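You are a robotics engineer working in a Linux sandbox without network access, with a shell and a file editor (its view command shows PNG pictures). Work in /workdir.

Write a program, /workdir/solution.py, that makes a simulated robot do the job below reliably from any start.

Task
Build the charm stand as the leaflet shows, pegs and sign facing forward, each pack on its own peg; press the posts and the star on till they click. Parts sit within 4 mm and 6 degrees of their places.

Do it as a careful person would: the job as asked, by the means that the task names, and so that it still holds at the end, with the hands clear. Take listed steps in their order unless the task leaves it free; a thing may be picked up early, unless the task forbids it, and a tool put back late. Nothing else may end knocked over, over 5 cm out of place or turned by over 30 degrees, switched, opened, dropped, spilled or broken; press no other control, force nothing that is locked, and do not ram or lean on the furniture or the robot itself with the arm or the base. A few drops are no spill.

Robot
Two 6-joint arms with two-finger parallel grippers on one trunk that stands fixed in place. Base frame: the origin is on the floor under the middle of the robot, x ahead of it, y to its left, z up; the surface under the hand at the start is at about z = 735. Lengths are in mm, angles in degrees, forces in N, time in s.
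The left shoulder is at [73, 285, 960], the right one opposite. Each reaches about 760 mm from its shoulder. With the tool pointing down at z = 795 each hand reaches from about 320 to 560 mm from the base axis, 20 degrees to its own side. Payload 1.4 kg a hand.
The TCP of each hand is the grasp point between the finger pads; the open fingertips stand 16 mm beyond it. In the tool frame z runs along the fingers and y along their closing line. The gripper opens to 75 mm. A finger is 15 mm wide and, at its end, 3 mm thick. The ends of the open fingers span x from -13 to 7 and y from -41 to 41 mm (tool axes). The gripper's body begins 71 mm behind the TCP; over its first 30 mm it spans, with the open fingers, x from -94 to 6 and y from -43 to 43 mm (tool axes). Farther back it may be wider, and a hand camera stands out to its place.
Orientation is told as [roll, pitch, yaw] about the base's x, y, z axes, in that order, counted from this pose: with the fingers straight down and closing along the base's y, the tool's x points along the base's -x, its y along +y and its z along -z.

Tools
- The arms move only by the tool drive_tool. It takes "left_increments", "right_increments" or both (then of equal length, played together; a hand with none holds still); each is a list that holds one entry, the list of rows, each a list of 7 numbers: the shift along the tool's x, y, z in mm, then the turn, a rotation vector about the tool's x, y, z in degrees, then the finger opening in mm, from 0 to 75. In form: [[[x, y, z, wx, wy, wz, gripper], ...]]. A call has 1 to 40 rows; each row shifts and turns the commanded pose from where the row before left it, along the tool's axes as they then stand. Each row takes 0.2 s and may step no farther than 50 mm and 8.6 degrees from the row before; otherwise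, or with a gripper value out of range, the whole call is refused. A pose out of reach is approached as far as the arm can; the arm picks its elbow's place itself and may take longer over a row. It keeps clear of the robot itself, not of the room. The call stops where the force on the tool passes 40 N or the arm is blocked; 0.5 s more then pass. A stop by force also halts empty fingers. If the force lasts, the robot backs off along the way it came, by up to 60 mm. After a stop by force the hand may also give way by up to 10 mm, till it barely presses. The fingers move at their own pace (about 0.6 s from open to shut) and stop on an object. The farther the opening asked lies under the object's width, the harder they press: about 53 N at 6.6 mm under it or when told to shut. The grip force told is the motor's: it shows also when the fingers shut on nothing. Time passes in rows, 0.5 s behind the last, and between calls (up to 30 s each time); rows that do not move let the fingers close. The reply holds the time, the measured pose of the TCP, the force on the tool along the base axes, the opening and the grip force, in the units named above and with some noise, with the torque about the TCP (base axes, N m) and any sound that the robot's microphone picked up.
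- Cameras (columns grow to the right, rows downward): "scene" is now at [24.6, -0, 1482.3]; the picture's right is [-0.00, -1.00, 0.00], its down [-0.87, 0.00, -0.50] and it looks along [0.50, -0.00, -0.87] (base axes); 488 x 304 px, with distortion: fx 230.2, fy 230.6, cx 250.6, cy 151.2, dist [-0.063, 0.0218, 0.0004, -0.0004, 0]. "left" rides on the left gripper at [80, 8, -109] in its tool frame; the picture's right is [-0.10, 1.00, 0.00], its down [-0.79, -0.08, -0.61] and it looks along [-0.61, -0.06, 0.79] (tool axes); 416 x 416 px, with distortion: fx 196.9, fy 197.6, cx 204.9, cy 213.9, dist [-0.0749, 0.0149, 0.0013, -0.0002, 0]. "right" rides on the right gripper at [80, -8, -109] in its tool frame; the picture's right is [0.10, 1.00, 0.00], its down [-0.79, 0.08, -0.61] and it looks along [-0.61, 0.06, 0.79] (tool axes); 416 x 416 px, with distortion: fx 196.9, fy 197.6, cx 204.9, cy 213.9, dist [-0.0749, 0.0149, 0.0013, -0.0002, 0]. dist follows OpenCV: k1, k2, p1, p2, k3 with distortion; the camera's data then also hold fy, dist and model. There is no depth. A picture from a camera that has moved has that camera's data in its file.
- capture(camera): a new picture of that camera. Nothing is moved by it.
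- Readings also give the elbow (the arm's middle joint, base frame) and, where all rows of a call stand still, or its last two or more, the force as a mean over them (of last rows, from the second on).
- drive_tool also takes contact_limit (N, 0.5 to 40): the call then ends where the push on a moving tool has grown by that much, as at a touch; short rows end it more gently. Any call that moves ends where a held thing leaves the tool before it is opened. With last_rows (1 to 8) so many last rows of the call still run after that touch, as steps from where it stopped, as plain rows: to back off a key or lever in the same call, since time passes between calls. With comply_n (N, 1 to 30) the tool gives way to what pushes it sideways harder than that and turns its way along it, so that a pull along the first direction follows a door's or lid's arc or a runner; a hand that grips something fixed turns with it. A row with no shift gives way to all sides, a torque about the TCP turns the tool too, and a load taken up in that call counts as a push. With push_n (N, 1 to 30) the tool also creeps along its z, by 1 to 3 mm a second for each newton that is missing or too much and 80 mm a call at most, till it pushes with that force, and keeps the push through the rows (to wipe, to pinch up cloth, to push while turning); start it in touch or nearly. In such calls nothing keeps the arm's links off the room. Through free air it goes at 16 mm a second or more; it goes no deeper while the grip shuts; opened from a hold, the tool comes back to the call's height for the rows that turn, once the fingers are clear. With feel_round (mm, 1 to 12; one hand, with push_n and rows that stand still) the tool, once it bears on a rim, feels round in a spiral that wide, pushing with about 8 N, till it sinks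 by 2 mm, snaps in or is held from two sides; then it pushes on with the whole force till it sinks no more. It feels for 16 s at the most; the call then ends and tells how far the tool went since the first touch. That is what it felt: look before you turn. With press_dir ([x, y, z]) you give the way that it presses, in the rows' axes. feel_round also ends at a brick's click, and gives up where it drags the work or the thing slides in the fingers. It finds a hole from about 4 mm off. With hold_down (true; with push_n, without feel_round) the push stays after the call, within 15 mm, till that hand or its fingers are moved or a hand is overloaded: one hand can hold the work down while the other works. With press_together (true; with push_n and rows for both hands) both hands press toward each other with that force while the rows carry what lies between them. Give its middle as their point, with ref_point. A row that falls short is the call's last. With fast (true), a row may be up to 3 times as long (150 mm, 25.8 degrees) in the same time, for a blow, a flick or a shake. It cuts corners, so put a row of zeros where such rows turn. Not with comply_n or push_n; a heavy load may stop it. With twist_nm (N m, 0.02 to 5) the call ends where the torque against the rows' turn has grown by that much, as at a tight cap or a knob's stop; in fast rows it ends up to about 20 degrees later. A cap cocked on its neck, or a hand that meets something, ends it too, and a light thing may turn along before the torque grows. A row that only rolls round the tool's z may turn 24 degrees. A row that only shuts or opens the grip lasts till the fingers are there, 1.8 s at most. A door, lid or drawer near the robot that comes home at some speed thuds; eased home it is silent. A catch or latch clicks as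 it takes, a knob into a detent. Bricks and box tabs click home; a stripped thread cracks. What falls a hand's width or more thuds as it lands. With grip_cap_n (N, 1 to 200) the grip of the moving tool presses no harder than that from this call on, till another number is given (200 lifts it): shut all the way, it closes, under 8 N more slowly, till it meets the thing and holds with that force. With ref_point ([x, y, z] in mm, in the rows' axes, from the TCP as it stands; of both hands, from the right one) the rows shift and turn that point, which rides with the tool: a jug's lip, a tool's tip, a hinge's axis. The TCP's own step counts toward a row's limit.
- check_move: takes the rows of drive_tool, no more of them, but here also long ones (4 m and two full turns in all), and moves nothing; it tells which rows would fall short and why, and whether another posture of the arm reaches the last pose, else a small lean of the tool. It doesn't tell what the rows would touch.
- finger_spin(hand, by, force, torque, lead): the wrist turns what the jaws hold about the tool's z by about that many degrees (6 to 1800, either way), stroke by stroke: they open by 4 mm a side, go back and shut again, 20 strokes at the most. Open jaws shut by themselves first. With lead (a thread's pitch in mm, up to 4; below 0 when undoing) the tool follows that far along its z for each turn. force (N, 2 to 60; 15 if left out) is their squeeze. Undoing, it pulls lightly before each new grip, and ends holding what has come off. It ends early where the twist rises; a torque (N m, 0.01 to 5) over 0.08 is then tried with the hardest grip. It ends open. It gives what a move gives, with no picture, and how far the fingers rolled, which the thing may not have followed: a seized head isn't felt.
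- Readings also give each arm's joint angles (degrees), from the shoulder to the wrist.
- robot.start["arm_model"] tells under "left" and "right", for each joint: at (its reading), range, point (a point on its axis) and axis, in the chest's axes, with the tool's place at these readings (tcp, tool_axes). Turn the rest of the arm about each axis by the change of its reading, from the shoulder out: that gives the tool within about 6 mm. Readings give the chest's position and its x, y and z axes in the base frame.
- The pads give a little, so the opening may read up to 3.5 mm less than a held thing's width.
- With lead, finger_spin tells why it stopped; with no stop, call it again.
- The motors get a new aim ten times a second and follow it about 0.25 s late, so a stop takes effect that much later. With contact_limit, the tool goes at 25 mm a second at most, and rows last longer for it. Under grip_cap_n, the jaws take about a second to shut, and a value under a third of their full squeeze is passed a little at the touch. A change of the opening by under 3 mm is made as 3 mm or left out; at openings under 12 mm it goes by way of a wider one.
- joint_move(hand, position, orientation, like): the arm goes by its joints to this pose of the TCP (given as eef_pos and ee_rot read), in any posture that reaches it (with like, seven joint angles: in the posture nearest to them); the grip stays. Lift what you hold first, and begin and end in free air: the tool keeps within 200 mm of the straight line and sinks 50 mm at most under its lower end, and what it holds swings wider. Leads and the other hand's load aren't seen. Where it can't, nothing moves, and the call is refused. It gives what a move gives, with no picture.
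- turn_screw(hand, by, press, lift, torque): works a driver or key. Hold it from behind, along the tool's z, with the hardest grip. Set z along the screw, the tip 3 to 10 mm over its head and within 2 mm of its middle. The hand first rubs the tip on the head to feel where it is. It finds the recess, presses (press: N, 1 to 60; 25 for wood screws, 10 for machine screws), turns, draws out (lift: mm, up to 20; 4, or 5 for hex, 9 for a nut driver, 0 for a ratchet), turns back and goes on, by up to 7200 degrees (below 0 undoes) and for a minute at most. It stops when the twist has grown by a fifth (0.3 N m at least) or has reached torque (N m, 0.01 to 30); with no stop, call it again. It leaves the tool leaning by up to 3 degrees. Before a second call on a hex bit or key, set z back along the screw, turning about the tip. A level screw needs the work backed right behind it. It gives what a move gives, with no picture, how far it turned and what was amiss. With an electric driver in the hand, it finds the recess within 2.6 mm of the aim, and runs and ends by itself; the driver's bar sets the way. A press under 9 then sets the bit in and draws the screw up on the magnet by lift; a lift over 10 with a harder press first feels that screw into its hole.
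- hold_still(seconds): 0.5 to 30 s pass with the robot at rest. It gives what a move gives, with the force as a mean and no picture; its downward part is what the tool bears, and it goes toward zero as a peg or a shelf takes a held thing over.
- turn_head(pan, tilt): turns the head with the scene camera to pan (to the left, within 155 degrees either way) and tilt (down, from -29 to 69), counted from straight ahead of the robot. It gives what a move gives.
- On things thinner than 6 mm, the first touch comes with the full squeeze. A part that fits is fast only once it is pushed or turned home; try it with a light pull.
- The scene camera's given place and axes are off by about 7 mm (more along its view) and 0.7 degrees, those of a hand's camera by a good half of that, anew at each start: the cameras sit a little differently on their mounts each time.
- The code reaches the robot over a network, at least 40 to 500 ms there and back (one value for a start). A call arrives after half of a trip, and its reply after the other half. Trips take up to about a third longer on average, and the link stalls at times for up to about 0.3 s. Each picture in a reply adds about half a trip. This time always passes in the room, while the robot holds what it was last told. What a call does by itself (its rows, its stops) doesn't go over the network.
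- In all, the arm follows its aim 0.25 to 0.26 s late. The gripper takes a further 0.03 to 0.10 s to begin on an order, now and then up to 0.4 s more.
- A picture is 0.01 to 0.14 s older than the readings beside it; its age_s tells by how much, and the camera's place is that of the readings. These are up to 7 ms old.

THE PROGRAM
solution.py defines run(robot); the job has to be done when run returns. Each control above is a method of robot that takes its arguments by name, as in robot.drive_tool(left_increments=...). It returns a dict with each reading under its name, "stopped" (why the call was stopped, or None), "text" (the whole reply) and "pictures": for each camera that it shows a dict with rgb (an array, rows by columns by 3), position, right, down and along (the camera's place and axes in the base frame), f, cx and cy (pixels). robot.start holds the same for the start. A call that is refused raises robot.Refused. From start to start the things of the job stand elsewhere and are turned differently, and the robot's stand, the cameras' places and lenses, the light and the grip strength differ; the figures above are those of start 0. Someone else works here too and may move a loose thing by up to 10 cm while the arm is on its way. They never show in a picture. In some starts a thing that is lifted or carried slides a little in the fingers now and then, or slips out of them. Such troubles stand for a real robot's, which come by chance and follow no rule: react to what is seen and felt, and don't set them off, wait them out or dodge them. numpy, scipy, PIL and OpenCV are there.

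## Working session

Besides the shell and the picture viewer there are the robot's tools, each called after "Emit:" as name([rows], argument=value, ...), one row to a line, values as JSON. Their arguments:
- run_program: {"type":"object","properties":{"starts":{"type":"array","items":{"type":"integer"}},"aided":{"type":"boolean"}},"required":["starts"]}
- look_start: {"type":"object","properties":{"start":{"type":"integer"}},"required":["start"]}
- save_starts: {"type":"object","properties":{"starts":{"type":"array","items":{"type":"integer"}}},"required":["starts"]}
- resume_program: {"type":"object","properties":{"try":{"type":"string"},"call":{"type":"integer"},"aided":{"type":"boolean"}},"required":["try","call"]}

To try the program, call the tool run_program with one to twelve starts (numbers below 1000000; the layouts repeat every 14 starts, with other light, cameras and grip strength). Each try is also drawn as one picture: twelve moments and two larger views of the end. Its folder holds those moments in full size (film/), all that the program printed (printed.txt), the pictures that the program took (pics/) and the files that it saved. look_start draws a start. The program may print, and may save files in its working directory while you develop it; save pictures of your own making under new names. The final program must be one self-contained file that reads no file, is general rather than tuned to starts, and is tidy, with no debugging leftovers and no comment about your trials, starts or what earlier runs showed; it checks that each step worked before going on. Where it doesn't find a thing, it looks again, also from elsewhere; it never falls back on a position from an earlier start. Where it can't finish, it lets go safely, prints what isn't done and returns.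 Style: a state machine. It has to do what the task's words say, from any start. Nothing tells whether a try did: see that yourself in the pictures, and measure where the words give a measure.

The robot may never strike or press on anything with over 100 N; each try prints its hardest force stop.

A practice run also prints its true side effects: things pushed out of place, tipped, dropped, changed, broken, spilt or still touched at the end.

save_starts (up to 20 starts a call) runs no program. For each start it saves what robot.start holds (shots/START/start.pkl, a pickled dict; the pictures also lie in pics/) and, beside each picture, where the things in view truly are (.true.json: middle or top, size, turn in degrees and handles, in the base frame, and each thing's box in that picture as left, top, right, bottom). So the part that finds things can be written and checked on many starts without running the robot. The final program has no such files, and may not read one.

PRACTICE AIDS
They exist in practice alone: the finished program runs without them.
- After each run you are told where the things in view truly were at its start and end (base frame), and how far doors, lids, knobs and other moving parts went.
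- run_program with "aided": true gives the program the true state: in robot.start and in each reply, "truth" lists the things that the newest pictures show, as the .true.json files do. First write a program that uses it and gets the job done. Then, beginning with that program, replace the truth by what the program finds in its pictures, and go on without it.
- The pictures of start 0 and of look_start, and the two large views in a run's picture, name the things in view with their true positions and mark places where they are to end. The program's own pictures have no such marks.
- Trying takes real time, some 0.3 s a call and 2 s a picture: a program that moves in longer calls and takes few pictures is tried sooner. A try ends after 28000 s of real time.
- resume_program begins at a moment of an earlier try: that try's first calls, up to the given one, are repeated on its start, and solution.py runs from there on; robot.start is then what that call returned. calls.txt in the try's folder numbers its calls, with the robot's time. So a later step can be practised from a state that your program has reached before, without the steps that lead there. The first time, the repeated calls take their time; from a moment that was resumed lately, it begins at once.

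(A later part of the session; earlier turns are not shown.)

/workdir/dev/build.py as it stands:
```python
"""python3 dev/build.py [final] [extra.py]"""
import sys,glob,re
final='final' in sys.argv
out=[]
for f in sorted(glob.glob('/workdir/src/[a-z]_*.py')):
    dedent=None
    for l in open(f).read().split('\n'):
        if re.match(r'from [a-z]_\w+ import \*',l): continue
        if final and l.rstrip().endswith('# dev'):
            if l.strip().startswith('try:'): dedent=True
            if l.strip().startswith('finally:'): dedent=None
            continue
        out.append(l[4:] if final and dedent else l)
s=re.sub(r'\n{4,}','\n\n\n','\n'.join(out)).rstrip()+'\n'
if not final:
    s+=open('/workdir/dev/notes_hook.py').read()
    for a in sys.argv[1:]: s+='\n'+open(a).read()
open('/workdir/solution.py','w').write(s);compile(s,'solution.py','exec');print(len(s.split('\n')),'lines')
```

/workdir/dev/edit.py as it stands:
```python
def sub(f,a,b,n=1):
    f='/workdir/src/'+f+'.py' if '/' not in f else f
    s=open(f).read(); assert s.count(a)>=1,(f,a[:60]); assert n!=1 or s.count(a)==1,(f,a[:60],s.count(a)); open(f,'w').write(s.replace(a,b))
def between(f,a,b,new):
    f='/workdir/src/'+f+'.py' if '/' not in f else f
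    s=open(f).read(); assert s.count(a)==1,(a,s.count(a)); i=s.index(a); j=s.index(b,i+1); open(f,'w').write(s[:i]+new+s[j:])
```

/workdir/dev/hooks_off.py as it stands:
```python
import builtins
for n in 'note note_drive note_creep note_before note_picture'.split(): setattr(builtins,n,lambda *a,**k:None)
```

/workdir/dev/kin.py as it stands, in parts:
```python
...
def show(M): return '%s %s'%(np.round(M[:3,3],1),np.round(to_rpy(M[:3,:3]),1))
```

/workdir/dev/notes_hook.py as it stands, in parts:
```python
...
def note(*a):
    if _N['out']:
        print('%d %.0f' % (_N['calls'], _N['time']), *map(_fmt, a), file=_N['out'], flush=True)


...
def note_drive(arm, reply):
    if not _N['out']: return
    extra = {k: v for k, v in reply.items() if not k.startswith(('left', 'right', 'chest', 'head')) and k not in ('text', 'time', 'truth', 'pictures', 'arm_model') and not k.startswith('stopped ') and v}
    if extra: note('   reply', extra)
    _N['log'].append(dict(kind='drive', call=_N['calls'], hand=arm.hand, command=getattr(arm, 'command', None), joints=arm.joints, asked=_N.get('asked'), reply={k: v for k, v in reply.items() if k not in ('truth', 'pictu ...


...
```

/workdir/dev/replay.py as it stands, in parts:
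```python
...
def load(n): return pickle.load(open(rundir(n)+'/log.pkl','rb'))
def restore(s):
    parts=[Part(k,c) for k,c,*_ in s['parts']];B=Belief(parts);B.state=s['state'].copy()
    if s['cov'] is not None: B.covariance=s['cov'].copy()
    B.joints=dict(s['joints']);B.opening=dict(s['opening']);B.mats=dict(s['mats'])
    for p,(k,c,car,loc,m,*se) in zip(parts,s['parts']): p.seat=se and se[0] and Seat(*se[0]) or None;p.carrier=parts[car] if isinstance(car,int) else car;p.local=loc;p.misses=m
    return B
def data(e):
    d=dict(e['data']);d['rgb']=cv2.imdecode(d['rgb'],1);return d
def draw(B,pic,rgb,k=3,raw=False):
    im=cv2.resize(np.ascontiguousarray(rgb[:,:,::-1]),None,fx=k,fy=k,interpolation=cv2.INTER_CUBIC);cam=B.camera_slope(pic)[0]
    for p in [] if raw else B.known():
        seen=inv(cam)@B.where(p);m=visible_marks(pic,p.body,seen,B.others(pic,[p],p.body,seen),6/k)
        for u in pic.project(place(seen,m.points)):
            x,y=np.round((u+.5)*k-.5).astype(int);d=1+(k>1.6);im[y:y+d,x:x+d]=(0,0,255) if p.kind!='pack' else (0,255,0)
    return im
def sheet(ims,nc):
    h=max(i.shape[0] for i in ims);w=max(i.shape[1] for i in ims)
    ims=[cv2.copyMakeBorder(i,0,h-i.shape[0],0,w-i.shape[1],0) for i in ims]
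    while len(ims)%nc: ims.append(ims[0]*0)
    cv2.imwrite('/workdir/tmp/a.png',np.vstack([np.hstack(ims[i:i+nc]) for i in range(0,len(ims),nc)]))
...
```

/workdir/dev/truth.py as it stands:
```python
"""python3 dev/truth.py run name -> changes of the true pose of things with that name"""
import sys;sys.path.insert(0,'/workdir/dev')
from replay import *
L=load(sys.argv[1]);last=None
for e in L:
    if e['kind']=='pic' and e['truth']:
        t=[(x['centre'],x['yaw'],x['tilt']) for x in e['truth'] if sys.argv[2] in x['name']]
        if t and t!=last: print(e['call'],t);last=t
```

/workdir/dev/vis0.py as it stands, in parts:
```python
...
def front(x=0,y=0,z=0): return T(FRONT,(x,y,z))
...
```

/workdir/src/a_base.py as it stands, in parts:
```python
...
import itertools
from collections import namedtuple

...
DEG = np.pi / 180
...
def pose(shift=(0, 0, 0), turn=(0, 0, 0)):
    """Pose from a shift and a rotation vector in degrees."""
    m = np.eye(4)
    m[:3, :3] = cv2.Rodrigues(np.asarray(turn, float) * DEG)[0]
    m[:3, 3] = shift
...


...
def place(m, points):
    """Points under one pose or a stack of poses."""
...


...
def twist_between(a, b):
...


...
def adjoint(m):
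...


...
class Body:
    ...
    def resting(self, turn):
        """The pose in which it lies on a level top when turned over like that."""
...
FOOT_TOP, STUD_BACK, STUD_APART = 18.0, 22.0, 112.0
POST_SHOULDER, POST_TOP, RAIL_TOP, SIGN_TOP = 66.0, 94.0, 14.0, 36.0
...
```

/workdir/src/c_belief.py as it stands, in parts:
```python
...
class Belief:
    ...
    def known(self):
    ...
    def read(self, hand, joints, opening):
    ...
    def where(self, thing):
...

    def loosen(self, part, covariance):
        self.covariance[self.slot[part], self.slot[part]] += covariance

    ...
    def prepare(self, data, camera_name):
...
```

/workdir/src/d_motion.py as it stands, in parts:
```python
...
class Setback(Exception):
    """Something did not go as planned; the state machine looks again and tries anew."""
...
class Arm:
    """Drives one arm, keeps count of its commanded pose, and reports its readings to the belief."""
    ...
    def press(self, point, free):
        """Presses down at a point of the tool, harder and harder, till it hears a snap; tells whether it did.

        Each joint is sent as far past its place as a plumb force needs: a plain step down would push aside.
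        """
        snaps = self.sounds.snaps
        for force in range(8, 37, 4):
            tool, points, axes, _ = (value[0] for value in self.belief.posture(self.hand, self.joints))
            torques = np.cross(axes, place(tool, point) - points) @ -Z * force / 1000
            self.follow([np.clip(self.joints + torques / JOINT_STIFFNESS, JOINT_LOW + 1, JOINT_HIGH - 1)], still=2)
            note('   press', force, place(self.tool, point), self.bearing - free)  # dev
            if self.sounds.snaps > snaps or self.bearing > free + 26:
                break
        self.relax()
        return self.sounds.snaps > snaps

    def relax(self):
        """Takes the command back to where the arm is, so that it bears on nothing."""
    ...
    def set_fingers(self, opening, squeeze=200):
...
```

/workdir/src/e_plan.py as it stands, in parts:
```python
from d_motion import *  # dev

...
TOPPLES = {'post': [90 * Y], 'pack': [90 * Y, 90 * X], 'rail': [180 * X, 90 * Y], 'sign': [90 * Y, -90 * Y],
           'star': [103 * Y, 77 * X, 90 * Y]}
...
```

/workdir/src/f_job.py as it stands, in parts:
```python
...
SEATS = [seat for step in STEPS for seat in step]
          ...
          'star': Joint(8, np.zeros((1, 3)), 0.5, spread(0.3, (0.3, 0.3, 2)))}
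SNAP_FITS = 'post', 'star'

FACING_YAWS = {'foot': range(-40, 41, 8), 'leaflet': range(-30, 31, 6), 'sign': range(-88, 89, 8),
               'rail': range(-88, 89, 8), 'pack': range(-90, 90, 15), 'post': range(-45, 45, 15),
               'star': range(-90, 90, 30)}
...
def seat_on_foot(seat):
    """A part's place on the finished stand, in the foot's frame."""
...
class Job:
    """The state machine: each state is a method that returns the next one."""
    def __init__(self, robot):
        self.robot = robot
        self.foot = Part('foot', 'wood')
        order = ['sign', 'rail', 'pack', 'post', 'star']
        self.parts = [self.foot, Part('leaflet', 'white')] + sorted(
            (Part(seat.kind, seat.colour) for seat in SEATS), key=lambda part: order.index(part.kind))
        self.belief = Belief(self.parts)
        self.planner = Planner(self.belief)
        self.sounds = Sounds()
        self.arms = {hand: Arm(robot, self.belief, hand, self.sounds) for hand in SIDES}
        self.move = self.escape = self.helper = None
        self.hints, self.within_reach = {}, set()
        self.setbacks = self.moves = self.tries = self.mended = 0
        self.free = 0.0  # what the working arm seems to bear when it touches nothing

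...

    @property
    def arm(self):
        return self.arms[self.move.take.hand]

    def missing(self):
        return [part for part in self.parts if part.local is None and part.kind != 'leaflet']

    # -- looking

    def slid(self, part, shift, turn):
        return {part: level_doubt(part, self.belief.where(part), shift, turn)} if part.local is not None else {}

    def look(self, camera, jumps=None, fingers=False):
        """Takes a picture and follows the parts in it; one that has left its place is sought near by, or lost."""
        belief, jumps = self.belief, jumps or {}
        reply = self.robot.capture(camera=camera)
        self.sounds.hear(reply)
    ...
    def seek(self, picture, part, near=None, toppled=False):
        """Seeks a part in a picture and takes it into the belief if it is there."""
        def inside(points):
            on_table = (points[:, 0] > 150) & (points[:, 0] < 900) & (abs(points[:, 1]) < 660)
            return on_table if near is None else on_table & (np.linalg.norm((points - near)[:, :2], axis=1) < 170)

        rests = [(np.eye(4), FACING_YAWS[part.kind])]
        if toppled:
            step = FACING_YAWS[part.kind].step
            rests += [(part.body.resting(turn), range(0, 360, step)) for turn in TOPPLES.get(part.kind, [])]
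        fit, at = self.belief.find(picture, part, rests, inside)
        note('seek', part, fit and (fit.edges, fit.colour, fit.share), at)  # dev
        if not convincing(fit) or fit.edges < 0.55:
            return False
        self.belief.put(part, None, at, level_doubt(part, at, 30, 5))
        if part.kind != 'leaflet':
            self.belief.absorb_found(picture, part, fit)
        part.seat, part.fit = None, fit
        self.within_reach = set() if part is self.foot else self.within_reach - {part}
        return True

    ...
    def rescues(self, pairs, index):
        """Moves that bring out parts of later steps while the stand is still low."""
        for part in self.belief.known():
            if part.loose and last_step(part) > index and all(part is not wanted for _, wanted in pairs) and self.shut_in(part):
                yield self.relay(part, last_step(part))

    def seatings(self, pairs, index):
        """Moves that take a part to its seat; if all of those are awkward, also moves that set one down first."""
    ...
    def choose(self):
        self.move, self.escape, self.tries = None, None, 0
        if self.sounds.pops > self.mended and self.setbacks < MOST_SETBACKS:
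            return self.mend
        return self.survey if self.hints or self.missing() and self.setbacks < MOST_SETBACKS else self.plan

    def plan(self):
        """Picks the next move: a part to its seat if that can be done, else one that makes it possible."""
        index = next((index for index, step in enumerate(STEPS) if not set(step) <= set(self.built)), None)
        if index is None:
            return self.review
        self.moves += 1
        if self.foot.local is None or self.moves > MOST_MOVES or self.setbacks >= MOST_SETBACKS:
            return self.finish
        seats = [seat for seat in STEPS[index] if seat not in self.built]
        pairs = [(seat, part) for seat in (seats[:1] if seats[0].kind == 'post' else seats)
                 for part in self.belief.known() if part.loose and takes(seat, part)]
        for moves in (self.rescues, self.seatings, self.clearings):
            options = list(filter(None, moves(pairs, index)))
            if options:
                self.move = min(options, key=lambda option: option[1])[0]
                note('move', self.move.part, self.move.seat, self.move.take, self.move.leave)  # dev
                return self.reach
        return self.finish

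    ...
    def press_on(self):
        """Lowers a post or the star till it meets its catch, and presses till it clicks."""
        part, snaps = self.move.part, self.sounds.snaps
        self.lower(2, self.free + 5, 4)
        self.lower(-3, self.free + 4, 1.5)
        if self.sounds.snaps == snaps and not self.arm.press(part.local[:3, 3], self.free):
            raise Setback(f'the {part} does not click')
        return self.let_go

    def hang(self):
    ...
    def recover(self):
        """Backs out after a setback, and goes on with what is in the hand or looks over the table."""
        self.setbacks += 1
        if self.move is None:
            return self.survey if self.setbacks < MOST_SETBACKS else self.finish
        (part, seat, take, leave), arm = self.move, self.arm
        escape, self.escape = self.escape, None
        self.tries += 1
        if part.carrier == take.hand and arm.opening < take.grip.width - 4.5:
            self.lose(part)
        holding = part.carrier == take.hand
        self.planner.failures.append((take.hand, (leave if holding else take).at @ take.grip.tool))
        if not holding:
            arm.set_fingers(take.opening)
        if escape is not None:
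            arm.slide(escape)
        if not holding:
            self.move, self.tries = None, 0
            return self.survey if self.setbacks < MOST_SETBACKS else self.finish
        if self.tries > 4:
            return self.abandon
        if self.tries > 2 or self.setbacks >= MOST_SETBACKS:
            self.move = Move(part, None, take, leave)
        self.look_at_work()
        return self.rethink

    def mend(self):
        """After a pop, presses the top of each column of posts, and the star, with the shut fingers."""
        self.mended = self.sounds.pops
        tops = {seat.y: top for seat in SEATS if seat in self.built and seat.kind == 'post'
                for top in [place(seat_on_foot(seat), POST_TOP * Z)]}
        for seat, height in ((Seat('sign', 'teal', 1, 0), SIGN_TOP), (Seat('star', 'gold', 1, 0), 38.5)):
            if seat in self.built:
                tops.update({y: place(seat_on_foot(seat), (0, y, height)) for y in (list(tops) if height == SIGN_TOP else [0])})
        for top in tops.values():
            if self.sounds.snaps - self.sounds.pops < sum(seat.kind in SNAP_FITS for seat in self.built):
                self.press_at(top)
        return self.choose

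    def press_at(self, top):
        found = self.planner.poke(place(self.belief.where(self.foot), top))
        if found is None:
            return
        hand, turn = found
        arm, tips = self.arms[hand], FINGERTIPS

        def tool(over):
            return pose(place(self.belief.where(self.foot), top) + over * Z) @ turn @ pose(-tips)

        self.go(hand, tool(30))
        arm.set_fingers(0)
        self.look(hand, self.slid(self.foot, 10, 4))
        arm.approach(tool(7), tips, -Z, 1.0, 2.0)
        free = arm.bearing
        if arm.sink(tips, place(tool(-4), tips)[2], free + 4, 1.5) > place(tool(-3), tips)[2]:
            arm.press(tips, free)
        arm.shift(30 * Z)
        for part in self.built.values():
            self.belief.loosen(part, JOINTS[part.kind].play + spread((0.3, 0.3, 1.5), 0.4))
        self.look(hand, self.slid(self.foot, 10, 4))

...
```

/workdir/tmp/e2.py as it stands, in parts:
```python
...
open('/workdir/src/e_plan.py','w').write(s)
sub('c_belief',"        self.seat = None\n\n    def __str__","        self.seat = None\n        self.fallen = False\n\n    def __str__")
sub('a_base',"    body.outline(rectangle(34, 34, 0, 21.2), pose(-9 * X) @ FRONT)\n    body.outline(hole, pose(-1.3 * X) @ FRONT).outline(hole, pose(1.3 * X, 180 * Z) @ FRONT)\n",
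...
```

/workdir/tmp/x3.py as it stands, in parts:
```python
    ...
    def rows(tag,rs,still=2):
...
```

```bash
cd /workdir && python3 - <<'EOF'
import sys;sys.path.insert(0,'/workdir/dev')
from edit import *
F='f_job'
sub(F,"""            step = FACING_YAWS[part.kind].step
            rests += [(part.body.resting(turn), range(0, 360, step)) for turn in TOPPLES.get(part.kind, [])]
""","""            yaws = FACING_YAWS[part.kind] if part.kind == 'sign' else range(0, 360, FACING_YAWS[part.kind].step)
            rests += [(part.body.resting(turn), yaws) for turn in TOPPLES.get(part.kind, [])]
""")
sub(F,"        part.seat, part.fit = None, fit\n","        part.seat, part.fit, part.fallen = None, fit, part.fallen or at[2, 2] < 0.9\n")
sub(F,"""        if part.carrier == take.hand and arm.opening < take.grip.width - 4.5:
""","""        if part.carrier == take.hand and arm.opening < max(take.grip.width - 4.5, 1):
            part.fallen = True
""")
sub(F,"""        self.moves += 1
        if self.foot.local is None""","""        for part in self.belief.known():
            if part.kind in ('pack', 'star') and part.loose and not part.fallen and self.belief.where(part)[0, 0] < 0:
                self.belief.turn_round(part)
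        self.moves += 1
        if self.foot.local is None""")
sub('c_belief',"    def loosen(self",'''    def turn_round(self, part):
        """Takes the back of a part for its front."""
        half, slot = pose(turn=180 * Z), self.slot[part]
        part.local = part.local @ half
        self.covariance[slot] = adjoint(half) @ self.covariance[slot]
        self.covariance[:, slot] = self.covariance[:, slot] @ adjoint(half).T

    def loosen(self''')
sub(F,"""        if self.sounds.snaps == snaps and not self.arm.press(part.local[:3, 3], self.free):
            raise Setback(f'the {part} does not click')
        return self.let_go
""","""        if self.sounds.snaps == snaps and self.arm.tool[2, 2] < -0.55:
            self.arm.press(part.local[:3, 3], self.free)
        return self.let_go
""")
sub(F,'"""Lowers a post or the star till it meets its catch, and presses till it clicks."""','"""Lowers a post or the star till it meets its catch, and presses till it clicks, unless the grip is too flat."""')
sub(F,"""        if self.sounds.pops > self.mended and self.setbacks < MOST_SETBACKS:
""","""        if self.unclicked() and self.mends[self.sounds.pops, len(self.built)] < 2:
""")
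sub(F," = self.mended = 0"," = 0\n        self.mends = Counter()")
sub('a_base',"from collections import namedtuple","from collections import Counter, namedtuple")
sub(F,"""    # -- looking
""","""    def unclicked(self):
        \"\"\"Whether a post or the star on the stand has not clicked, or has popped out since.\"\"\"
        return self.sounds.snaps - self.sounds.pops < sum(seat.kind in SNAP_FITS for seat in self.built)

    # -- looking
""")
between(F,"    def mend(self):","    def press_at(",'''    def mend(self):
        """Presses with the shut fingers on the star and on top of each column of posts, till all have clicked."""
        self.mends[self.sounds.pops, len(self.built)] += 1
        tops = {}
        for seat in sorted(self.built, key=SEATS.index):
            for y in {'post': [seat.y], 'sign': [STUD_APART, -STUD_APART], 'star': [0]}.get(seat.kind, []):
                tops[y] = place(seat_on_foot(seat), (0, y - seat.y, TOPS[seat.kind]))
        for top in reversed(tops.values()):
            if self.unclicked():
                self.press_at(top)
        return self.choose

''')
sub(F,"SNAP_FITS = 'post', 'star'\n","SNAP_FITS = 'post', 'star'\nTOPS = {'post': POST_TOP, 'sign': SIGN_TOP, 'star': 38.5}\n")
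sub('d_motion',"till it hears a snap; tells whether it did.","till it hears a snap.")
sub('d_motion',"        self.relax()\n        return self.sounds.snaps > snaps\n","        self.relax()\n")
EOF
cat > dev/x_drop.py <<'EOF'
# dev: lets parts fall in mid-carry, to practise the recovery
DROP = {'post': .25, 'rail': .3, 'pack': .45, 'sign': .6, 'star': .6}
_carry, _drive = Job.carry, Arm.drive
MOST_SETBACKS = 40
def carry(self):
    if not hasattr(self, 'dice'): self.dice = np.random.default_rng(int(self.robot.start['pictures']['scene']['f'] * 1000)); self.dropped = set()
    p = self.move.part
    if p not in self.dropped and self.dice.random() < DROP[p.kind]:
        self.dropped.add(p); self.arm.drop = self.dice.uniform(.1, .8)
    return _carry(self)
def drive(self, commands, still, **o):
    t = getattr(self, 'drop', None)
    if t is None or len(commands) < 4: return _drive(self, commands, still, **o)
    self.drop = None; k = max(int(t * len(commands)), 1); rows = []; last = self.command
    for i, c in enumerate(commands[:k + 3]):
        w = twist_between(last, c); last = c; rows.append([*w[:3].tolist(), *(w[3:] / DEG).tolist(), 0 if i < k else min(self.opening + 8, 75)])
    r = self.robot.drive_tool(**{self.hand + '_increments': [rows[:40]]}); self.command = last; self.read(r)
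    note('FORCED DROP', self.tool[:3, 3]); self.set_fingers(0); self.set_fingers(0)
    raise Setback('forced drop')
Job.carry, Arm.drive = carry, drive
EOF
python3 dev/build.py dev/x_drop.py
```

```text
2312 lines
```

Emit:
run_program(starts=[3,4,6,8], aided=true)

```text
start 3: the program ran to its end; ended at 709 s after 382 calls; force stops 1, the hardest at 47 N; side effects: none; picture: runs/020_start3/film.png
truly, at the start (base frame, mm): peg rail middle [300.0, 262.0, 742.0], turned -103.0 degrees; red bear pack middle [605.0, -186.0, 768.0], turned -84.0 degrees; yellow bear pack middle [308.0, -211.0, 768.0], turned -82.0 degrees; blue bear pack middle [535.0, -348.0, 768.0], turned -79.0 degrees; peg rail middle [449.0, 282.0, 742.0], turned -98.0 degrees; pink heart pack middle [337.0, -290.0, 768.0], turned -118.0 degrees; purple heart pack middle [445.0, -304.0, 768.0], turned -89.0 degrees; green heart pack middle [396.0, -332.0, 768.0], turned -86.0 degrees; header sign middle [605.0, 211.0, 757.0], turned -84.0 degrees; square post middle [534.0, -197.0, 782.0], turned -93.0 degrees; square post middle [576.0, -275.0, 782.0], turned -101.0 degrees; square post middle [578.0, -330.0, 782.0], turned -108.0 degrees; square post middle [572.0, -404.0, 782.0], turned -92.0 degrees; star topper middle [595.0, -5.0, 754.0], turned -66.0 degrees; stand foot middle [433.0, 0.0, 751.0], turned -90.0 degrees
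truly, at the end (base frame, mm): peg rail middle [434.0, 0.0, 825.0], turned -90.0 degrees; red bear pack middle [460.0, 10.0, 786.0], turned -99.0 degrees; yellow bear pack middle [423.0, -1.0, 801.0], turned -89.0 degrees; blue bear pack middle [424.0, -66.0, 801.0], turned -90.0 degrees; peg rail middle [365.0, 352.0, 742.0], turned -74.0 degrees; pink heart pack middle [337.0, -290.0, 768.0], turned -118.0 degrees; purple heart pack middle [445.0, -304.0, 768.0], turned -89.0 degrees; green heart pack middle [396.0, -332.0, 768.0], turned -86.0 degrees; header sign middle [605.0, 211.0, 757.0], turned -84.0 degrees; square post middle [455.0, -112.0, 800.0], turned 0.0 degrees; square post middle [455.0, 112.0, 800.0], turned 1.0 degrees; square post middle [578.0, -330.0, 782.0], turned -108.0 degrees; square post middle [572.0, -404.0, 782.0], turned -92.0 degrees; star topper middle [566.0, -66.0, 743.0], turned 4.0 degrees; paint middle [268.0, -799.0, 762.0], turned -90.0 degrees
Setback: forced drop.
Setback: forced drop.
Setback: forced drop.
Setback: the right arm was stopped: stopped (right hand): the force on the tool passed its limit at 47 N (the readings are from after the stop); the commanded pose is now the measured one.
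Setback: forced drop.
Not done: red pack, yellow pack, upper left post, upper right post, upper rail, pink pack, purple pack, green pack, sign, star.

start 4: the program ran to its end; ended at 608 s after 342 calls; force stops 0; side effects: none; picture: runs/020_start4/film.png
truly, at the start (base frame, mm): peg rail middle [397.0, 342.0, 742.0], turned -96.0 degrees; red bear pack middle [582.0, -201.0, 768.0], turned -92.0 degrees; yellow bear pack middle [474.0, -176.0, 768.0], turned -93.0 degrees; blue bear pack middle [544.0, -383.0, 768.0], turned -87.0 degrees; peg rail middle [507.0, 328.0, 742.0], turned -96.0 degrees; pink heart pack middle [282.0, -240.0, 768.0], turned -105.0 degrees; purple heart pack middle [384.0, -199.0, 768.0], turned -71.0 degrees; green heart pack middle [335.0, -311.0, 768.0], turned -52.0 degrees; header sign middle [595.0, 239.0, 757.0], turned -93.0 degrees; square post middle [607.0, -154.0, 782.0], turned -90.0 degrees; square post middle [540.0, -191.0, 782.0], turned -84.0 degrees; square post middle [438.0, -298.0, 782.0], turned -125.0 degrees; square post middle [563.0, -288.0, 782.0], turned -98.0 degrees; star topper middle [580.0, -4.0, 754.0], turned -115.0 degrees; paint middle [268.0, -799.0, 762.0], turned -90.0 degrees
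truly, at the end (base frame, mm): peg rail middle [397.0, 342.0, 742.0], turned -96.0 degrees; red bear pack middle [372.0, 78.0, 755.0], turned -91.0 degrees; yellow bear pack middle [425.0, 0.0, 801.0], turned -90.0 degrees; blue bear pack middle [425.0, -66.0, 801.0], turned -90.0 degrees; peg rail middle [434.0, 0.0, 826.0], turned -90.0 degrees; pink heart pack middle [282.0, -240.0, 768.0], turned -105.0 degrees; purple heart pack middle [384.0, -199.0, 768.0], turned -71.0 degrees; green heart pack middle [335.0, -311.0, 768.0], turned -52.0 degrees; header sign middle [595.0, 239.0, 757.0], turned -93.0 degrees; square post middle [607.0, -154.0, 782.0], turned -90.0 degrees; square post middle [540.0, -191.0, 782.0], turned -84.0 degrees; square post middle [455.0, 112.0, 800.0], turned 0.0 degrees; square post middle [455.0, -112.0, 800.0], turned 0.0 degrees; star topper middle [580.0, -4.0, 754.0], turned -115.0 degrees; paint middle [268.0, -799.0, 762.0], turned -90.0 degrees
Setback: the left arm does not get to its place.
Setback: forced drop.
Setback: forced drop.
Setback: the red pack does not show in the hand.
Setback: the red pack does not show in the hand.
Setback: the red pack does not show in the hand.
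Setback: the red pack does not show in the hand.
Setback: the red pack does not show in the hand.
Not done: red pack, upper left post, upper right post, upper rail, pink pack, purple pack, green pack, sign, star.

start 6: the program ran to its end; ended at 1304 s after 592 calls; force stops 2, the hardest at 40 N; side effects: none; picture: runs/020_start6/film.png
truly, at the start (base frame, mm): peg rail middle [286.0, 187.0, 742.0], turned -79.0 degrees; red bear pack middle [554.0, -218.0, 768.0], turned -77.0 degrees; yellow bear pack middle [519.0, -138.0, 768.0], turned -93.0 degrees; blue bear pack middle [477.0, -408.0, 768.0], turned -51.0 degrees; peg rail middle [399.0, 323.0, 742.0], turned -91.0 degrees; pink heart pack middle [414.0, -243.0, 768.0], turned -100.0 degrees; purple heart pack middle [354.0, -214.0, 768.0], turned -89.0 degrees; green heart pack middle [536.0, -316.0, 768.0], turned -120.0 degrees; header sign middle [593.0, 216.0, 757.0], turned -85.0 degrees; square post middle [671.0, -56.0, 782.0], turned -54.0 degrees; square post middle [619.0, -237.0, 782.0], turned -60.0 degrees; square post middle [679.0, -227.0, 782.0], turned -61.0 degrees; square post middle [652.0, -305.0, 782.0], turned -70.0 degrees; star topper middle [605.0, -63.0, 754.0], turned -98.0 degrees; stand foot middle [433.0, 0.0, 751.0], turned -90.0 degrees
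truly, at the end (base frame, mm): peg rail middle [434.0, 0.0, 826.0], turned -90.0 degrees; red bear pack middle [391.0, 49.0, 762.0], turned 114.0 degrees; yellow bear pack middle [424.0, 0.0, 802.0], turned -90.0 degrees; blue bear pack middle [425.0, -66.0, 802.0], turned -91.0 degrees; peg rail middle [399.0, 323.0, 742.0], turned -91.0 degrees; pink heart pack middle [382.0, -239.0, 763.0], turned -99.0 degrees; purple heart pack middle [354.0, -214.0, 768.0], turned -89.0 degrees; green heart pack middle [536.0, -316.0, 768.0], turned -120.0 degrees; header sign middle [593.0, 216.0, 757.0], turned -85.0 degrees; square post middle [671.0, -56.0, 782.0], turned -54.0 degrees; square post middle [455.0, -112.0, 800.0], turned 0.0 degrees; square post middle [679.0, -227.0, 782.0], turned -61.0 degrees; square post middle [455.0, 112.0, 800.0], turned 0.0 degrees; star topper middle [605.0, -63.0, 754.0], turned -98.0 degrees; paint middle [268.0, -799.0, 762.0], turned -90.0 degrees
Setback: forced drop.
Setback: forced drop.
Setback: the right arm was stopped: stopped in row 1 (right hand): the force on the tool passed its limit at 40 N (the readings are from after the stop); the commanded pose is now the measured one.
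Setback: the right arm was stopped: stopped in row 1 (right hand): the force on the tool passed its limit at 40 N (the readings are from after the stop); the commanded pose is now the measured one.
Not done: red pack, upper left post, upper right post, upper rail, pink pack, purple pack, green pack, sign, star.

start 8: the program ran to its end; ended at 1907 s after 1069 calls; force stops 0; side effects: none; picture: runs/020_start8/film.png
truly, at the start (base frame, mm): peg rail middle [348.0, 183.0, 742.0], turned -91.0 degrees; red bear pack middle [558.0, -250.0, 768.0], turned -61.0 degrees; yellow bear pack middle [383.0, -212.0, 768.0], turned -105.0 degrees; blue bear pack middle [512.0, -410.0, 768.0], turned -95.0 degrees; peg rail middle [520.0, 264.0, 742.0], turned -76.0 degrees; pink heart pack middle [415.0, -272.0, 768.0], turned -84.0 degrees; purple heart pack middle [501.0, -247.0, 768.0], turned -78.0 degrees; green heart pack middle [378.0, -431.0, 768.0], turned -130.0 degrees; header sign middle [634.0, 202.0, 757.0], turned -95.0 degrees; square post middle [615.0, -239.0, 782.0], turned -99.0 degrees; square post middle [621.0, -288.0, 782.0], turned -91.0 degrees; square post middle [605.0, -385.0, 782.0], turned -96.0 degrees; square post middle [484.0, -300.0, 782.0], turned -93.0 degrees; star topper middle [599.0, -159.0, 754.0], turned -101.0 degrees; stand foot middle [483.0, -50.0, 751.0], turned -90.0 degrees; paint middle [318.0, -849.0, 762.0], turned -90.0 degrees
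truly, at the end (base frame, mm): peg rail middle [401.0, -144.0, 816.0], turned 5.0 degrees; red bear pack middle [335.0, -143.0, 786.0], turned 4.0 degrees; yellow bear pack middle [402.0, -150.0, 793.0], turned 3.0 degrees; blue bear pack middle [467.0, -147.0, 799.0], turned 6.0 degrees; peg rail middle [520.0, 264.0, 742.0], turned -76.0 degrees; pink heart pack middle [415.0, -272.0, 768.0], turned -84.0 degrees; purple heart pack middle [562.0, -252.0, 744.0], turned -86.0 degrees; green heart pack middle [378.0, -431.0, 768.0], turned -130.0 degrees; header sign middle [634.0, 202.0, 757.0], turned -95.0 degrees; square post middle [331.0, -103.0, 746.0], turned -90.0 degrees; square post middle [524.0, -179.0, 764.0], turned -76.0 degrees; square post middle [510.0, -114.0, 800.0], turned 96.0 degrees; square post middle [290.0, -155.0, 800.0], turned -79.0 degrees; star topper middle [599.0, -361.0, 754.0], turned -150.0 degrees; paint middle [318.0, -849.0, 762.0], turned -90.0 degrees; stand foot middle [404.0, -156.0, 751.0], turned 11.0 degrees
Setback: forced drop.
Setback: forced drop.
Setback: forced drop.
Not done: lower right post, lower rail, red pack, yellow pack, blue pack, upper left post, upper right post, upper rail, pink pack, purple pack, green pack, sign, star.
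```

```bash
cd /workdir && cat > dev/show.sh <<'EOF'
#!/bin/bash
# dev/show.sh RUN START from to [pattern]
awk -v a=${3:-0} -v b=${4:-99999} '$1>=a && $1<=b' runs/$(printf %03d $1)_start$2/out.txt | grep -E "${5:-move|SETBACK|LOST|rethink|reply|REFUSED|FORCED|seek|peck|real|Error}" | grep -v "'snap'}" | sed -E 's/ open[0-9]* back\[[^]]*\]//g; s/\[ +/[/g; s/  +/ /g; s/\. / /g; s/\.\]/]/g; s/^([0-9]+) [0-9]+ /\1 /; s/the commanded pose is now the measured one//; s/pitch/p/g; s/yaw/y/g; s/right/R/g; s/left/L/g' | cut -c1-${W:-150}
EOF
chmod +x dev/show.sh; dev/show.sh 20 8 20 | head -90
```

```text
23 move post post0@112 <R w22 at[487 -303 780] p30 y87 c0.2> <R w22 at[502 65 798] p29 y0 c0.7>
43 peck 0 -3.56 0.50 [-0.4 0.3 10.4]
55 move post post0@-112 <R w22 at[604 -383 781] p22 y-5 c0.1> <R w22 at[508 -164 798] p22 y89 c0.1>
76 peck 0 -4.09 -0.10 [0.2 1 9.9]
89 move rail rail0@0 <R w22 at[371 147 755] p30 y88 c0.0> <R w22 at[508 -85 839] p30 y89 c0.3>
120 peck 0 -4.46 1.50 [0.5 -0.3 24.2 0.3 -0.3 22.9]
130 move yellow pack pack0@0 <R w40 at[380 -209 759] p37 y-14 c0.1> <R w40 at[472 -48 794] p37 y0 c0.9>
151 move blue pack pack0@-66 <R w40 at[510 -408 770] p29 y-4 c0.8> <R w40 at[472 -113 805] p30 y0 c2.6>
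160 reply {'heard': 'thud'}
160 FORCED DROP [509.9 -301.1 899.4]
162 SETBACK forced drop
162 LOST blue pack
165 seek blue pack (0.82 0.60 1.00) [544.2 -410.3 744 ]/-2
167 seek blue pack (0.94 0.52 1.00) [541.9 -409.5 744 ]/-4
167 move red pack pack0@66 <R w40 at[557 -250 770] p29 y29 c0.8> <R w40 at[472 19 805] p29 y0 c2.6>
176 FORCED DROP [425.6 13.4 881.8]
178 SETBACK forced drop
178 LOST red pack
181 seek red pack (0.89 0.44 1.00) [435.8 -29.4 744 ]/-157
183 seek red pack (0.77 0.93 1.00) [439.3 -24.7 744 ]/-154
183 move red pack pack0@66 <L w40 at[402 -43 756] p-37 y-153 c3.1> <L w40 at[466 18 812] p52 y0 c2.3>
213 move blue pack None <R w40 at[574 -412 758] p15 y-4 c3.2> <R w40 at[539 -433 758] p14 y-120 c3.2>
242 move blue pack pack0@-66 <R w40 at[535 -440 756] p-37 y-119 c2.3> <R w40 at[465 -113 810] p52 y0 c2.5>
270 move post post1@112 <R w22 at[613 -236 779] p37 y-9 c1.1> <R w22 at[502 64 877] p37 y0 c1.4>
306 peck 0 -4.70 0.60 [-0.3 0.5 9.3]
318 move post post1@-112 <R w22 at[619 -287 781] p22 y3 c0.1> <R w22 at[507 -164 879] p22 y89 c0.2>
348 peck 0 -4.05 -0.20 [0.3 0.2 9.9]
361 move post post1@-112 <R w22 at[508 -166 880] p20 y90 c0.1> <R w22 at[507 -165 878] p22 y89 c0.2>
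374 reply {'heard': 'pop'}
413 peck 0 -4.27 0.70 [0.3 -0.4 9.7]
424 move post post1@-112 <R w22 at[505 -170 880] p22 y0 c0.1> <R w22 at[509 -173 878] p22 y90 c0.2>
434 seek blue pack None None
434 LOST blue pack
439 reply {'heard': 'pop'}
460 peck 0 -2.85 5.80 [2.1 4.3 11.2]
486 seek yellow pack (0.32 0.70 0.62) [410.8 -198.3 735 ]/46
486 LOST yellow pack
486 seek pink pack (0.22 0.31 1.00) [458.8 -328 735 ]/-89
486 LOST pink pack
486 seek purple pack (0.32 0.07 0.90) [507.6 -206.7 735 ]/-22
486 LOST purple pack
503 peck 1 -2.96 3.70 [2.6 6.1 11 ]
519 peck 2 -1.45 4.10 [2.2 4.2 12.5]
543 peck 3 2.46 4.60 [0.5 2.8 16.5]
577 peck 4 2.34 6.10 [-1.4 2.1 16.3]
602 peck 5 -4.62 0.20 [0.6 -2.1 9.4]
617 seek foot (0.35 0.74 0.68) [489.5 -194.9 735 ]/3
617 seek red pack None None
617 LOST red pack
620 seek foot (0.12 0.67 0.81) [442.3 -177.7 735 ]/32
622 seek foot (0.35 0.49 1.00) [450.1 -213.1 735 ]/57
622 seek red pack (0.78 0.75 1.00) [355.6 -193.7 735 ]/-87
622 seek yellow pack (0.82 0.94 1.00) [417.6 -194.7 735 ]/-91
622 seek blue pack (0.75 0.27 0.79) [435 -193.1 755 ]/83
622 seek pink pack (0.70 1.00 1.00) [417.9 -269.5 735 ]/11
622 seek purple pack (0.62 0.84 0.69) [550.7 -248.4 735 ]/-11
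624 seek foot None None
624 seek red pack (0.72 0.99 0.58) [304.1 -181.7 755 ]/95
624 seek yellow pack (0.76 0.86 1.00) [418 -180 735]/-89
624 seek blue pack (0.71 0.72 0.66) [451 -185.7 755 ]/96
624 seek pink pack (0.81 0.99 1.00) [418.4 -269.2 735 ]/7
624 seek purple pack (0.49 0.60 0.96) [542.9 -247.1 735 ]/8
626 seek purple pack (0.52 0.50 0.99) [579.7 -272.1 744 ]/174
628 seek purple pack (0.73 0.66 1.00) [581.4 -255.9 744 ]/-174
628 move yellow pack None <R w18 at[421 -152 767] p52 y9 c3.5> <R w18 at[375 -51 767] p52 y90 c3.0>
630 seek foot None None
630 move red pack None <R w18 at[359 -155 759] p15 y51 c3.0> <R w18 at[317 -157 759] p14 y120 c3.0>
631 seek foot None None
631 move red pack None <R w18 at[368 -150 756] p45 y51 c3.0> <R w18 at[330 -155 756] p44 y90 c3.0>
633 seek foot None None
634 reply {'heard': 'pop'}
635 seek foot (0.42 0.37 0.54) [463.6 25.6 735 ]/-25
635 seek red pack (0.52 1.00 1.00) [348.7 -88.6 735 ]/-26
635 LOST red pack
635 seek yellow pack None None
635 LOST yellow pack
635 seek blue pack None None
635 LOST blue pack
636 reply {'heard': 'thud'}
656 seek foot (0.29 0.90 0.56) [416.5 -173.2 735 ]/-48
668 seek foot (0.29 0.91 0.52) [414.3 -172.2 735 ]/-47
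687 seek foot (0.30 0.91 0.58) [415.8 -171.8 735 ]/-47
699 seek foot (0.28 0.90 0.54) [414.7 -172.6 735 ]/-47
701 seek foot (0.30 0.65 1.00) [404.3 -154.4 735 ]/-58
701 seek red pack (0.74 0.33 1.00) [420.8 -184.3 755 ]/-85
701 seek yellow pack None None
701 seek blue pack None None
703 seek foot (0.35 0.47 0.69) [500.9 -89.1 735 ]/-17
703 seek red pack (0.70 0.99 1.00) [377.9 -119.7 735 ]/-63
703 seek red pack (0.69 0.99 1.00) [378.8 -118.7 735 ]/-62
```

```bash
cd /workdir && W=190 dev/show.sh 20 8 340 362 . | grep -v STATE; W=190 dev/show.sh 20 8 418 424 "pic|sits|jump"; python3 dev/replay.py 20:8 "[347,361,424]" 1.6 3 "(0,100,416,416)"; python3 dev/truth.py 20:8 foot | head -5
```

```text
340 pic R *foot:82/98/53 *post:72/100/73
340 line_up [-0 1.1 0.6] [0.5 0.1 0.6]
340 run 0.56 [0 -1.1 0 ] [-0.5 -0.1 -0.6] 0.50
342 run -0.46 [0.9 -0.4 0 ] [-0.5 -0.2 -0.6] -0.40
344 run 0.48 [-0.3 0.1 0 ] [-0.5 -0.1 -0.6] -0.20
345 pic R *foot:82/97/53 *post:74/100/73
345 line_up [-0.3 -0.1 0.2] [0.5 0.3 0.6]
345 sink 7.18 [507.2 -159.9] -3.00
346 sink 3.58 [508.4 -159.5] -1.40
347 sink 1.89 [507.7 -159.9] -1.10
348 sink -0.05 [507.9 -159.6] -3.20
348 peck 0 -4.05 -0.20 [0.3 0.2 9.9]
348 sink 7.95 [507.9 -159.6] -5.20
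349 sink 4.24 [508 -160.1] -4.20
350 sink 2.02 [507.9 -160.1] -4.30
351 sink 0.79 [507.7 -159.7] -4.30
352 sink -0.30 [507.6 -160.3] -1.00
352 sink 4.70 [507.6 -160.3] 0.00
353 sink 4.12 [507.4 -159 ] 5.70
354 press 8 [507 -159.5 833.2] 10.60
355 press 12 [506.8 -160.6 832.5] 14.10
356 press 16 [506.2 -160.6 830.8] 16.50
357 relax [506.6 -166.2 877.6] 5.80
358 relax [506.7 -166 877.9] 1.30
361 jump post [1 -3.1 2.3] [-1.8 -0.2 0.3] 0.75 0.77
361 pic R *foot:82/90/75 *post:77/100/100
361 sits post 3.97 [1 -3.1 2.3] [-1.8 -0.2 0.3]
361 move post post1@-112 <R w22 at[508 -166 880] p20 y90 c0.1> <R w22 at[507 -165 878] p22 y89 c0.2>
362 pic R foot:94/89/74 *post:77/100/100
424 jump post [0.8 -3.4 2.5] [-1.9 -0.2 -0.2] 0.70 0.72
424 pic R *foot:83/93/74 *post:72/100/100
424 sits post 4.21 [0.8 -3.3 2.5] [-1.9 -0.2 -0.2]
8 [([483.0, -50.0, 751.0], -90.0, 0)]
371 [([484.0, -66.0, 762.0], -90.0, 5)]
389 [([484.0, -59.0, 751.0], -90.0, 0)]
434 [([420.0, -192.0, 767.0], 1.0, 5)]
453 [([398.0, -193.0, 760.0], 0.0, 4)]
```

```bash
cd /workdir && dev/show.sh 20 3 20 | grep -v peck | head -50; echo; dev/show.sh 20 4 20 | grep -v peck| head -44
```

```text
23 move star None <R w32.4 at[581 -4 761] p45 y24 c1.0> <R w32.4 at[549 -90 761] p45 y0 c1.0>
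39 reply {'heard': 'thud'}
39 FORCED DROP [542.6 -57.5 852.1]
41 SETBACK forced drop
41 LOST star
44 seek star (0.76 0.99 1.00) [532.4 -22.4 744.9]/-57
46 seek star (0.93 1.00 1.00) [535.6 -26.9 747.6]/-155
46 move star None <R w32.4 at[507 -40 755] p28 y24 c3.5> <R w32.4 at[555 -76 755] p27 y89 c4.3>
69 move post post0@112 <R w22 at[563 -270 780] p29 y-10 c0.2> <R w22 at[444 109 798] p30 y90 c1.1>
100 move post post0@-112 <R w22 at[521 -194 780] p22 y-2 c0.1> <R w22 at[447 -114 799] p22 y90 c0.2>
130 move rail rail0@0 <R w22 at[300 222 755] p29 y77 c0.0> <R w22 at[445 -36 839] p29 y90 c0.3>
161 move blue pack pack0@-66 <R w40 at[522 -346 758] p44 y11 c0.3> <R w40 at[409 -64 793] p45 y0 c0.3>
194 move red pack pack0@66 <R w40 at[591 -183 758] p44 y6 c0.3> <R w40 at[408 68 793] p45 y0 c0.3>
203 reply {'heard': 'thud'}
203 FORCED DROP [368.7 69.4 894.9]
205 SETBACK forced drop
205 LOST red pack
208 seek red pack None None
210 seek red pack (0.59 0.60 0.38) [444.9 -7.8 755 ]/140
210 move yellow pack None <R w40 at[296 -210 761] p7 y8 c0.9> <R w40 at[283 -177 762] p7 y-59 c0.9>
222 FORCED DROP [283.5 -178.7 790.8]
224 SETBACK forced drop
225 STATE rethink
225 rethink yellow pack None <R w40 at[286 -176 776] p-2 y58 c0.9>
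239 reply {'stopped': 'stopped (R hand): the force on the tool passed its limit at 47 N (the readings are from after the stop); ', 'stops so far': '1,
239 SETBACK the R arm was stopped: stopped (R hand): the force on the tool passed its limit at 47 N (the readings are from after the stop); 
240 reply {'stops so far': '1, the hardest at 47 N'}
241 STATE rethink
241 rethink yellow pack None <R w40 at[288 -140 784] p-1 y-62 c0.9>
242 reply {'stops so far': '1, the hardest at 47 N'}
244 reply {'stops so far': '1, the hardest at 47 N'}
245 reply {'stops so far': '1, the hardest at 47 N'}
246 reply {'stops so far': '1, the hardest at 47 N'}
247 reply {'stops so far': '1, the hardest at 47 N'}
248 reply {'stops so far': '1, the hardest at 47 N'}
249 reply {'stops so far': '1, the hardest at 47 N'}
250 reply {'stops so far': '1, the hardest at 47 N'}
251 reply {'stops so far': '1, the hardest at 47 N'}
252 reply {'stops so far': '1, the hardest at 47 N'}
253 reply {'stops so far': '1, the hardest at 47 N'}
254 reply {'stops so far': '1, the hardest at 47 N'}
255 move yellow pack pack0@0 <L w40 at[286 -130 759] p37 y-61 c0.1> <L w40 at[409 2 794] p37 y0 c2.1>
256 reply {'stops so far': '1, the hardest at 47 N'}
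257 reply {'stops so far': '1, the hardest at 47 N'}
259 reply {'stops so far': '1, the hardest at 47 N'}
261 reply {'stops so far': '1, the hardest at 47 N'}
262 reply {'stops so far': '1, the hardest at 47 N'}
263 reply {'stops so far': '1, the hardest at 47 N'}
264 reply {'stops so far': '1, the hardest at 47 N'}
265 reply {'stops so far': '1, the hardest at 47 N'}

23 move post post0@112 <R w22 at[444 -296 780] p30 y-35 c0.2> <R w22 at[463 107 798] p30 y90 c0.9>
68 move post post0@-112 <R w22 at[568 -288 780] p22 y-8 c0.1> <R w22 at[463 -117 798] p22 y90 c0.2>
98 move rail rail0@0 <L w22 at[530 298 755] p29 y-96 c0.0> <L w22 at[462 -28 839] p29 y-89 c0.4>
101 seek blue pack None None
101 LOST blue pack
103 seek blue pack (0.73 0.89 1.00) [553.2 -383 735 ]/8
105 seek blue pack (0.89 0.92 1.00) [552.6 -383.1 735 ]/5
105 move rail rail0@0 <L w22 at[530 298 755] p29 y-96 c0.0> <L w22 at[462 -28 839] p29 y-89 c0.4>
108 seek blue pack None None
108 LOST blue pack
110 seek blue pack (0.75 0.89 1.00) [553.3 -383 735 ]/9
112 seek blue pack (0.89 0.92 1.00) [552.6 -383 735 ]/5
112 move rail rail0@0 <L w22 at[530 298 755] p29 y-96 c0.0> <L w22 at[462 -28 839] p29 y-89 c0.4>
115 seek blue pack None None
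115 LOST blue pack
117 seek blue pack (0.75 0.89 1.00) [553.3 -382.7 735 ]/9
119 seek blue pack (0.88 0.92 1.00) [552.5 -383 735 ]/5
119 move rail rail0@0 <L w22 at[529 298 755] p29 y-96 c0.0> <L w22 at[462 -28 839] p30 y-89 c0.4>
148 SETBACK the L arm does not get to its place
150 STATE rethink
150 rethink rail rail0@0 <L w22 at[462 -27 839] p29 y-89 c1.9>
171 move blue pack pack0@-66 <R w40 at[548 -383 759] p37 y8 c0.1> <R w40 at[425 -67 794] p37 y0 c0.9>
184 FORCED DROP [550 -336.4 888.9]
186 SETBACK forced drop
186 LOST blue pack
189 seek blue pack (0.70 0.90 1.00) [559.2 -383.6 735 ]/11
191 seek blue pack (0.89 0.92 1.00) [557.8 -382.9 735 ]/6
191 move blue pack pack0@-66 <R w40 at[552 -384 758] p52 y5 c0.6> <R w40 at[425 -66 792] p52 y0 c0.6>
222 move red pack pack0@66 <R w40 at[581 -200 780] p29 y-1 c3.8> <R w40 at[422 66 814] p29 y0 c1.9>
236 reply {'heard': 'thud'}
236 FORCED DROP [504.5 -46.5 907.6]
238 SETBACK forced drop
238 LOST red pack
241 seek red pack (0.78 0.70 0.78) [535.1 -80 735 ]/-69
243 seek red pack (0.73 0.80 0.71) [519.8 -87.5 755 ]/113
243 move yellow pack None <R w18 at[481 -181 769] p22 y87 c1.1> <R w18 at[461 -272 769] p22 y30 c1.1>
263 move yellow pack pack0@0 <R w40 at[463 -266 759] p37 y-60 c0.1> <R w40 at[425 -1 794] p37 y0 c2.0>
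264 seek red pack (0.73 0.64 0.65) [539.7 -80.7 735 ]/-65
288 move red pack pack0@66 <R w40 at[542 -84 770] p30 y116 c1.7> <R w40 at[425 65 804] p29 y0 c2.7>
290 move red pack pack0@66 <R w40 at[544 -93 769] p37 y111 c1.1> <R w40 at[425 65 803] p37 y0 c1.8>
302 STATE rethink
302 rethink red pack pack0@66 <R w40 at[405 66 804] p38 y-2 c0.7>
314 SETBACK the red pack does not show in the hand
316 STATE rethink
```

```bash
cd /workdir && sed -i "s/and not k.startswith('stopped ') and v}/and not k.startswith(('stopped ', 'stops so')) and v}/" dev/notes_hook.py; sed -i 's/grep -v "'"'snap'"'}"/grep -v -E "'"'snap'"'}|reply ..stops so|STATE rethink"/' dev/show.sh; dev/show.sh 20 6 150 | grep -v peck | head -30; python3 dev/truth.py 20:4 red | tail -4;python3 dev/truth.py 20:3 red | tail -3; python3 dev/truth.py 20:6 red | tail -3; python3 - <<'EOF'
import sys;sys.path.insert(0,'/workdir/dev')
from replay import *
ims=[]
for r,c,crop in (('20:4',243,0),('20:4',290,0),('20:4',302,0),('20:4',314,0),('20:3',210,0),('20:4',101,0)):
    L={e['call']:e for e in load(r) if e['kind']=='pic'};c=min(L,key=lambda k:abs(k-c));e=L[c];B=restore(e['after']);d=data(e);k=1.4
    im=draw(B,B.prepare(d,e['camera']),d['rgb'],k)[::-1,::-1];im=np.ascontiguousarray(im[int(130*k):]);cv2.putText(im,'%s %d'%(r,c),(4,18),0,.7,(0,255,255),2);ims.append(im)
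sheet(ims,3)
EOF
```

```text
169 move blue pack pack0@-66 <R w40 at[481 -404 759] p37 y39 c0.1> <R w40 at[424 -59 794] p37 y0 c0.9>
180 FORCED DROP [389.5 -150.1 890.6]
182 SETBACK forced drop
182 LOST blue pack
185 seek blue pack (0.70 0.89 1.00) [425.3 -185.1 735 ]/-78
187 seek blue pack (0.92 0.87 1.00) [407.1 -190.3 755 ]/103
187 move red pack pack0@66 <R w40 at[554 -211 759] p37 y13 c0.1> <R w40 at[422 73 794] p37 y0 c0.9>
200 FORCED DROP [375.3 70.5 867.1]
202 SETBACK forced drop
202 LOST red pack
205 seek red pack (0.60 0.93 1.00) [372.9 45.5 735 ]/14
207 seek red pack (0.40 0.84 1.00) [361 55.3 735 ]/-13
210 seek red pack None None
212 seek red pack None None
215 seek red pack (0.50 0.77 0.85) [394.7 92.2 755 ]/-20
218 seek red pack None None
221 seek red pack (0.30 0.68 1.00) [357.9 98.2 735 ]/-5
221 LOST red pack
221 seek red pack None None
224 seek red pack None None
226 seek red pack None None
229 seek red pack None None
232 seek red pack None None
235 seek red pack None None
235 move yellow pack pack0@0 <R w40 at[517 -130 780] p22 y-3 c1.3> <R w40 at[421 7 815] p22 y0 c3.1>
270 seek red pack (0.54 0.94 1.00) [369.4 45.2 735 ]/13
272 seek red pack (0.42 0.91 1.00) [359.3 34.5 735 ]/12
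274 seek red pack None None
277 seek red pack (0.45 0.80 0.84) [395.3 88.1 755 ]/-16
280 seek red pack None None
318 [([369.0, 75.0, 792.0], -174.0, 89)]
321 [([368.0, 76.0, 793.0], -174.0, 89)]
322 [([368.0, 76.0, 793.0], -173.0, 89)]
339 [([372.0, 78.0, 755.0], -91.0, 90)]
6 [([605.0, -186.0, 768.0], -84.0, 0)]
208 [([465.0, 9.0, 787.0], -99.0, 9)]
279 [([460.0, 10.0, 786.0], -99.0, 0)]
6 [([554.0, -218.0, 768.0], -77.0, 0)]
205 [([391.0, 49.0, 762.0], 114.0, 90)]
```

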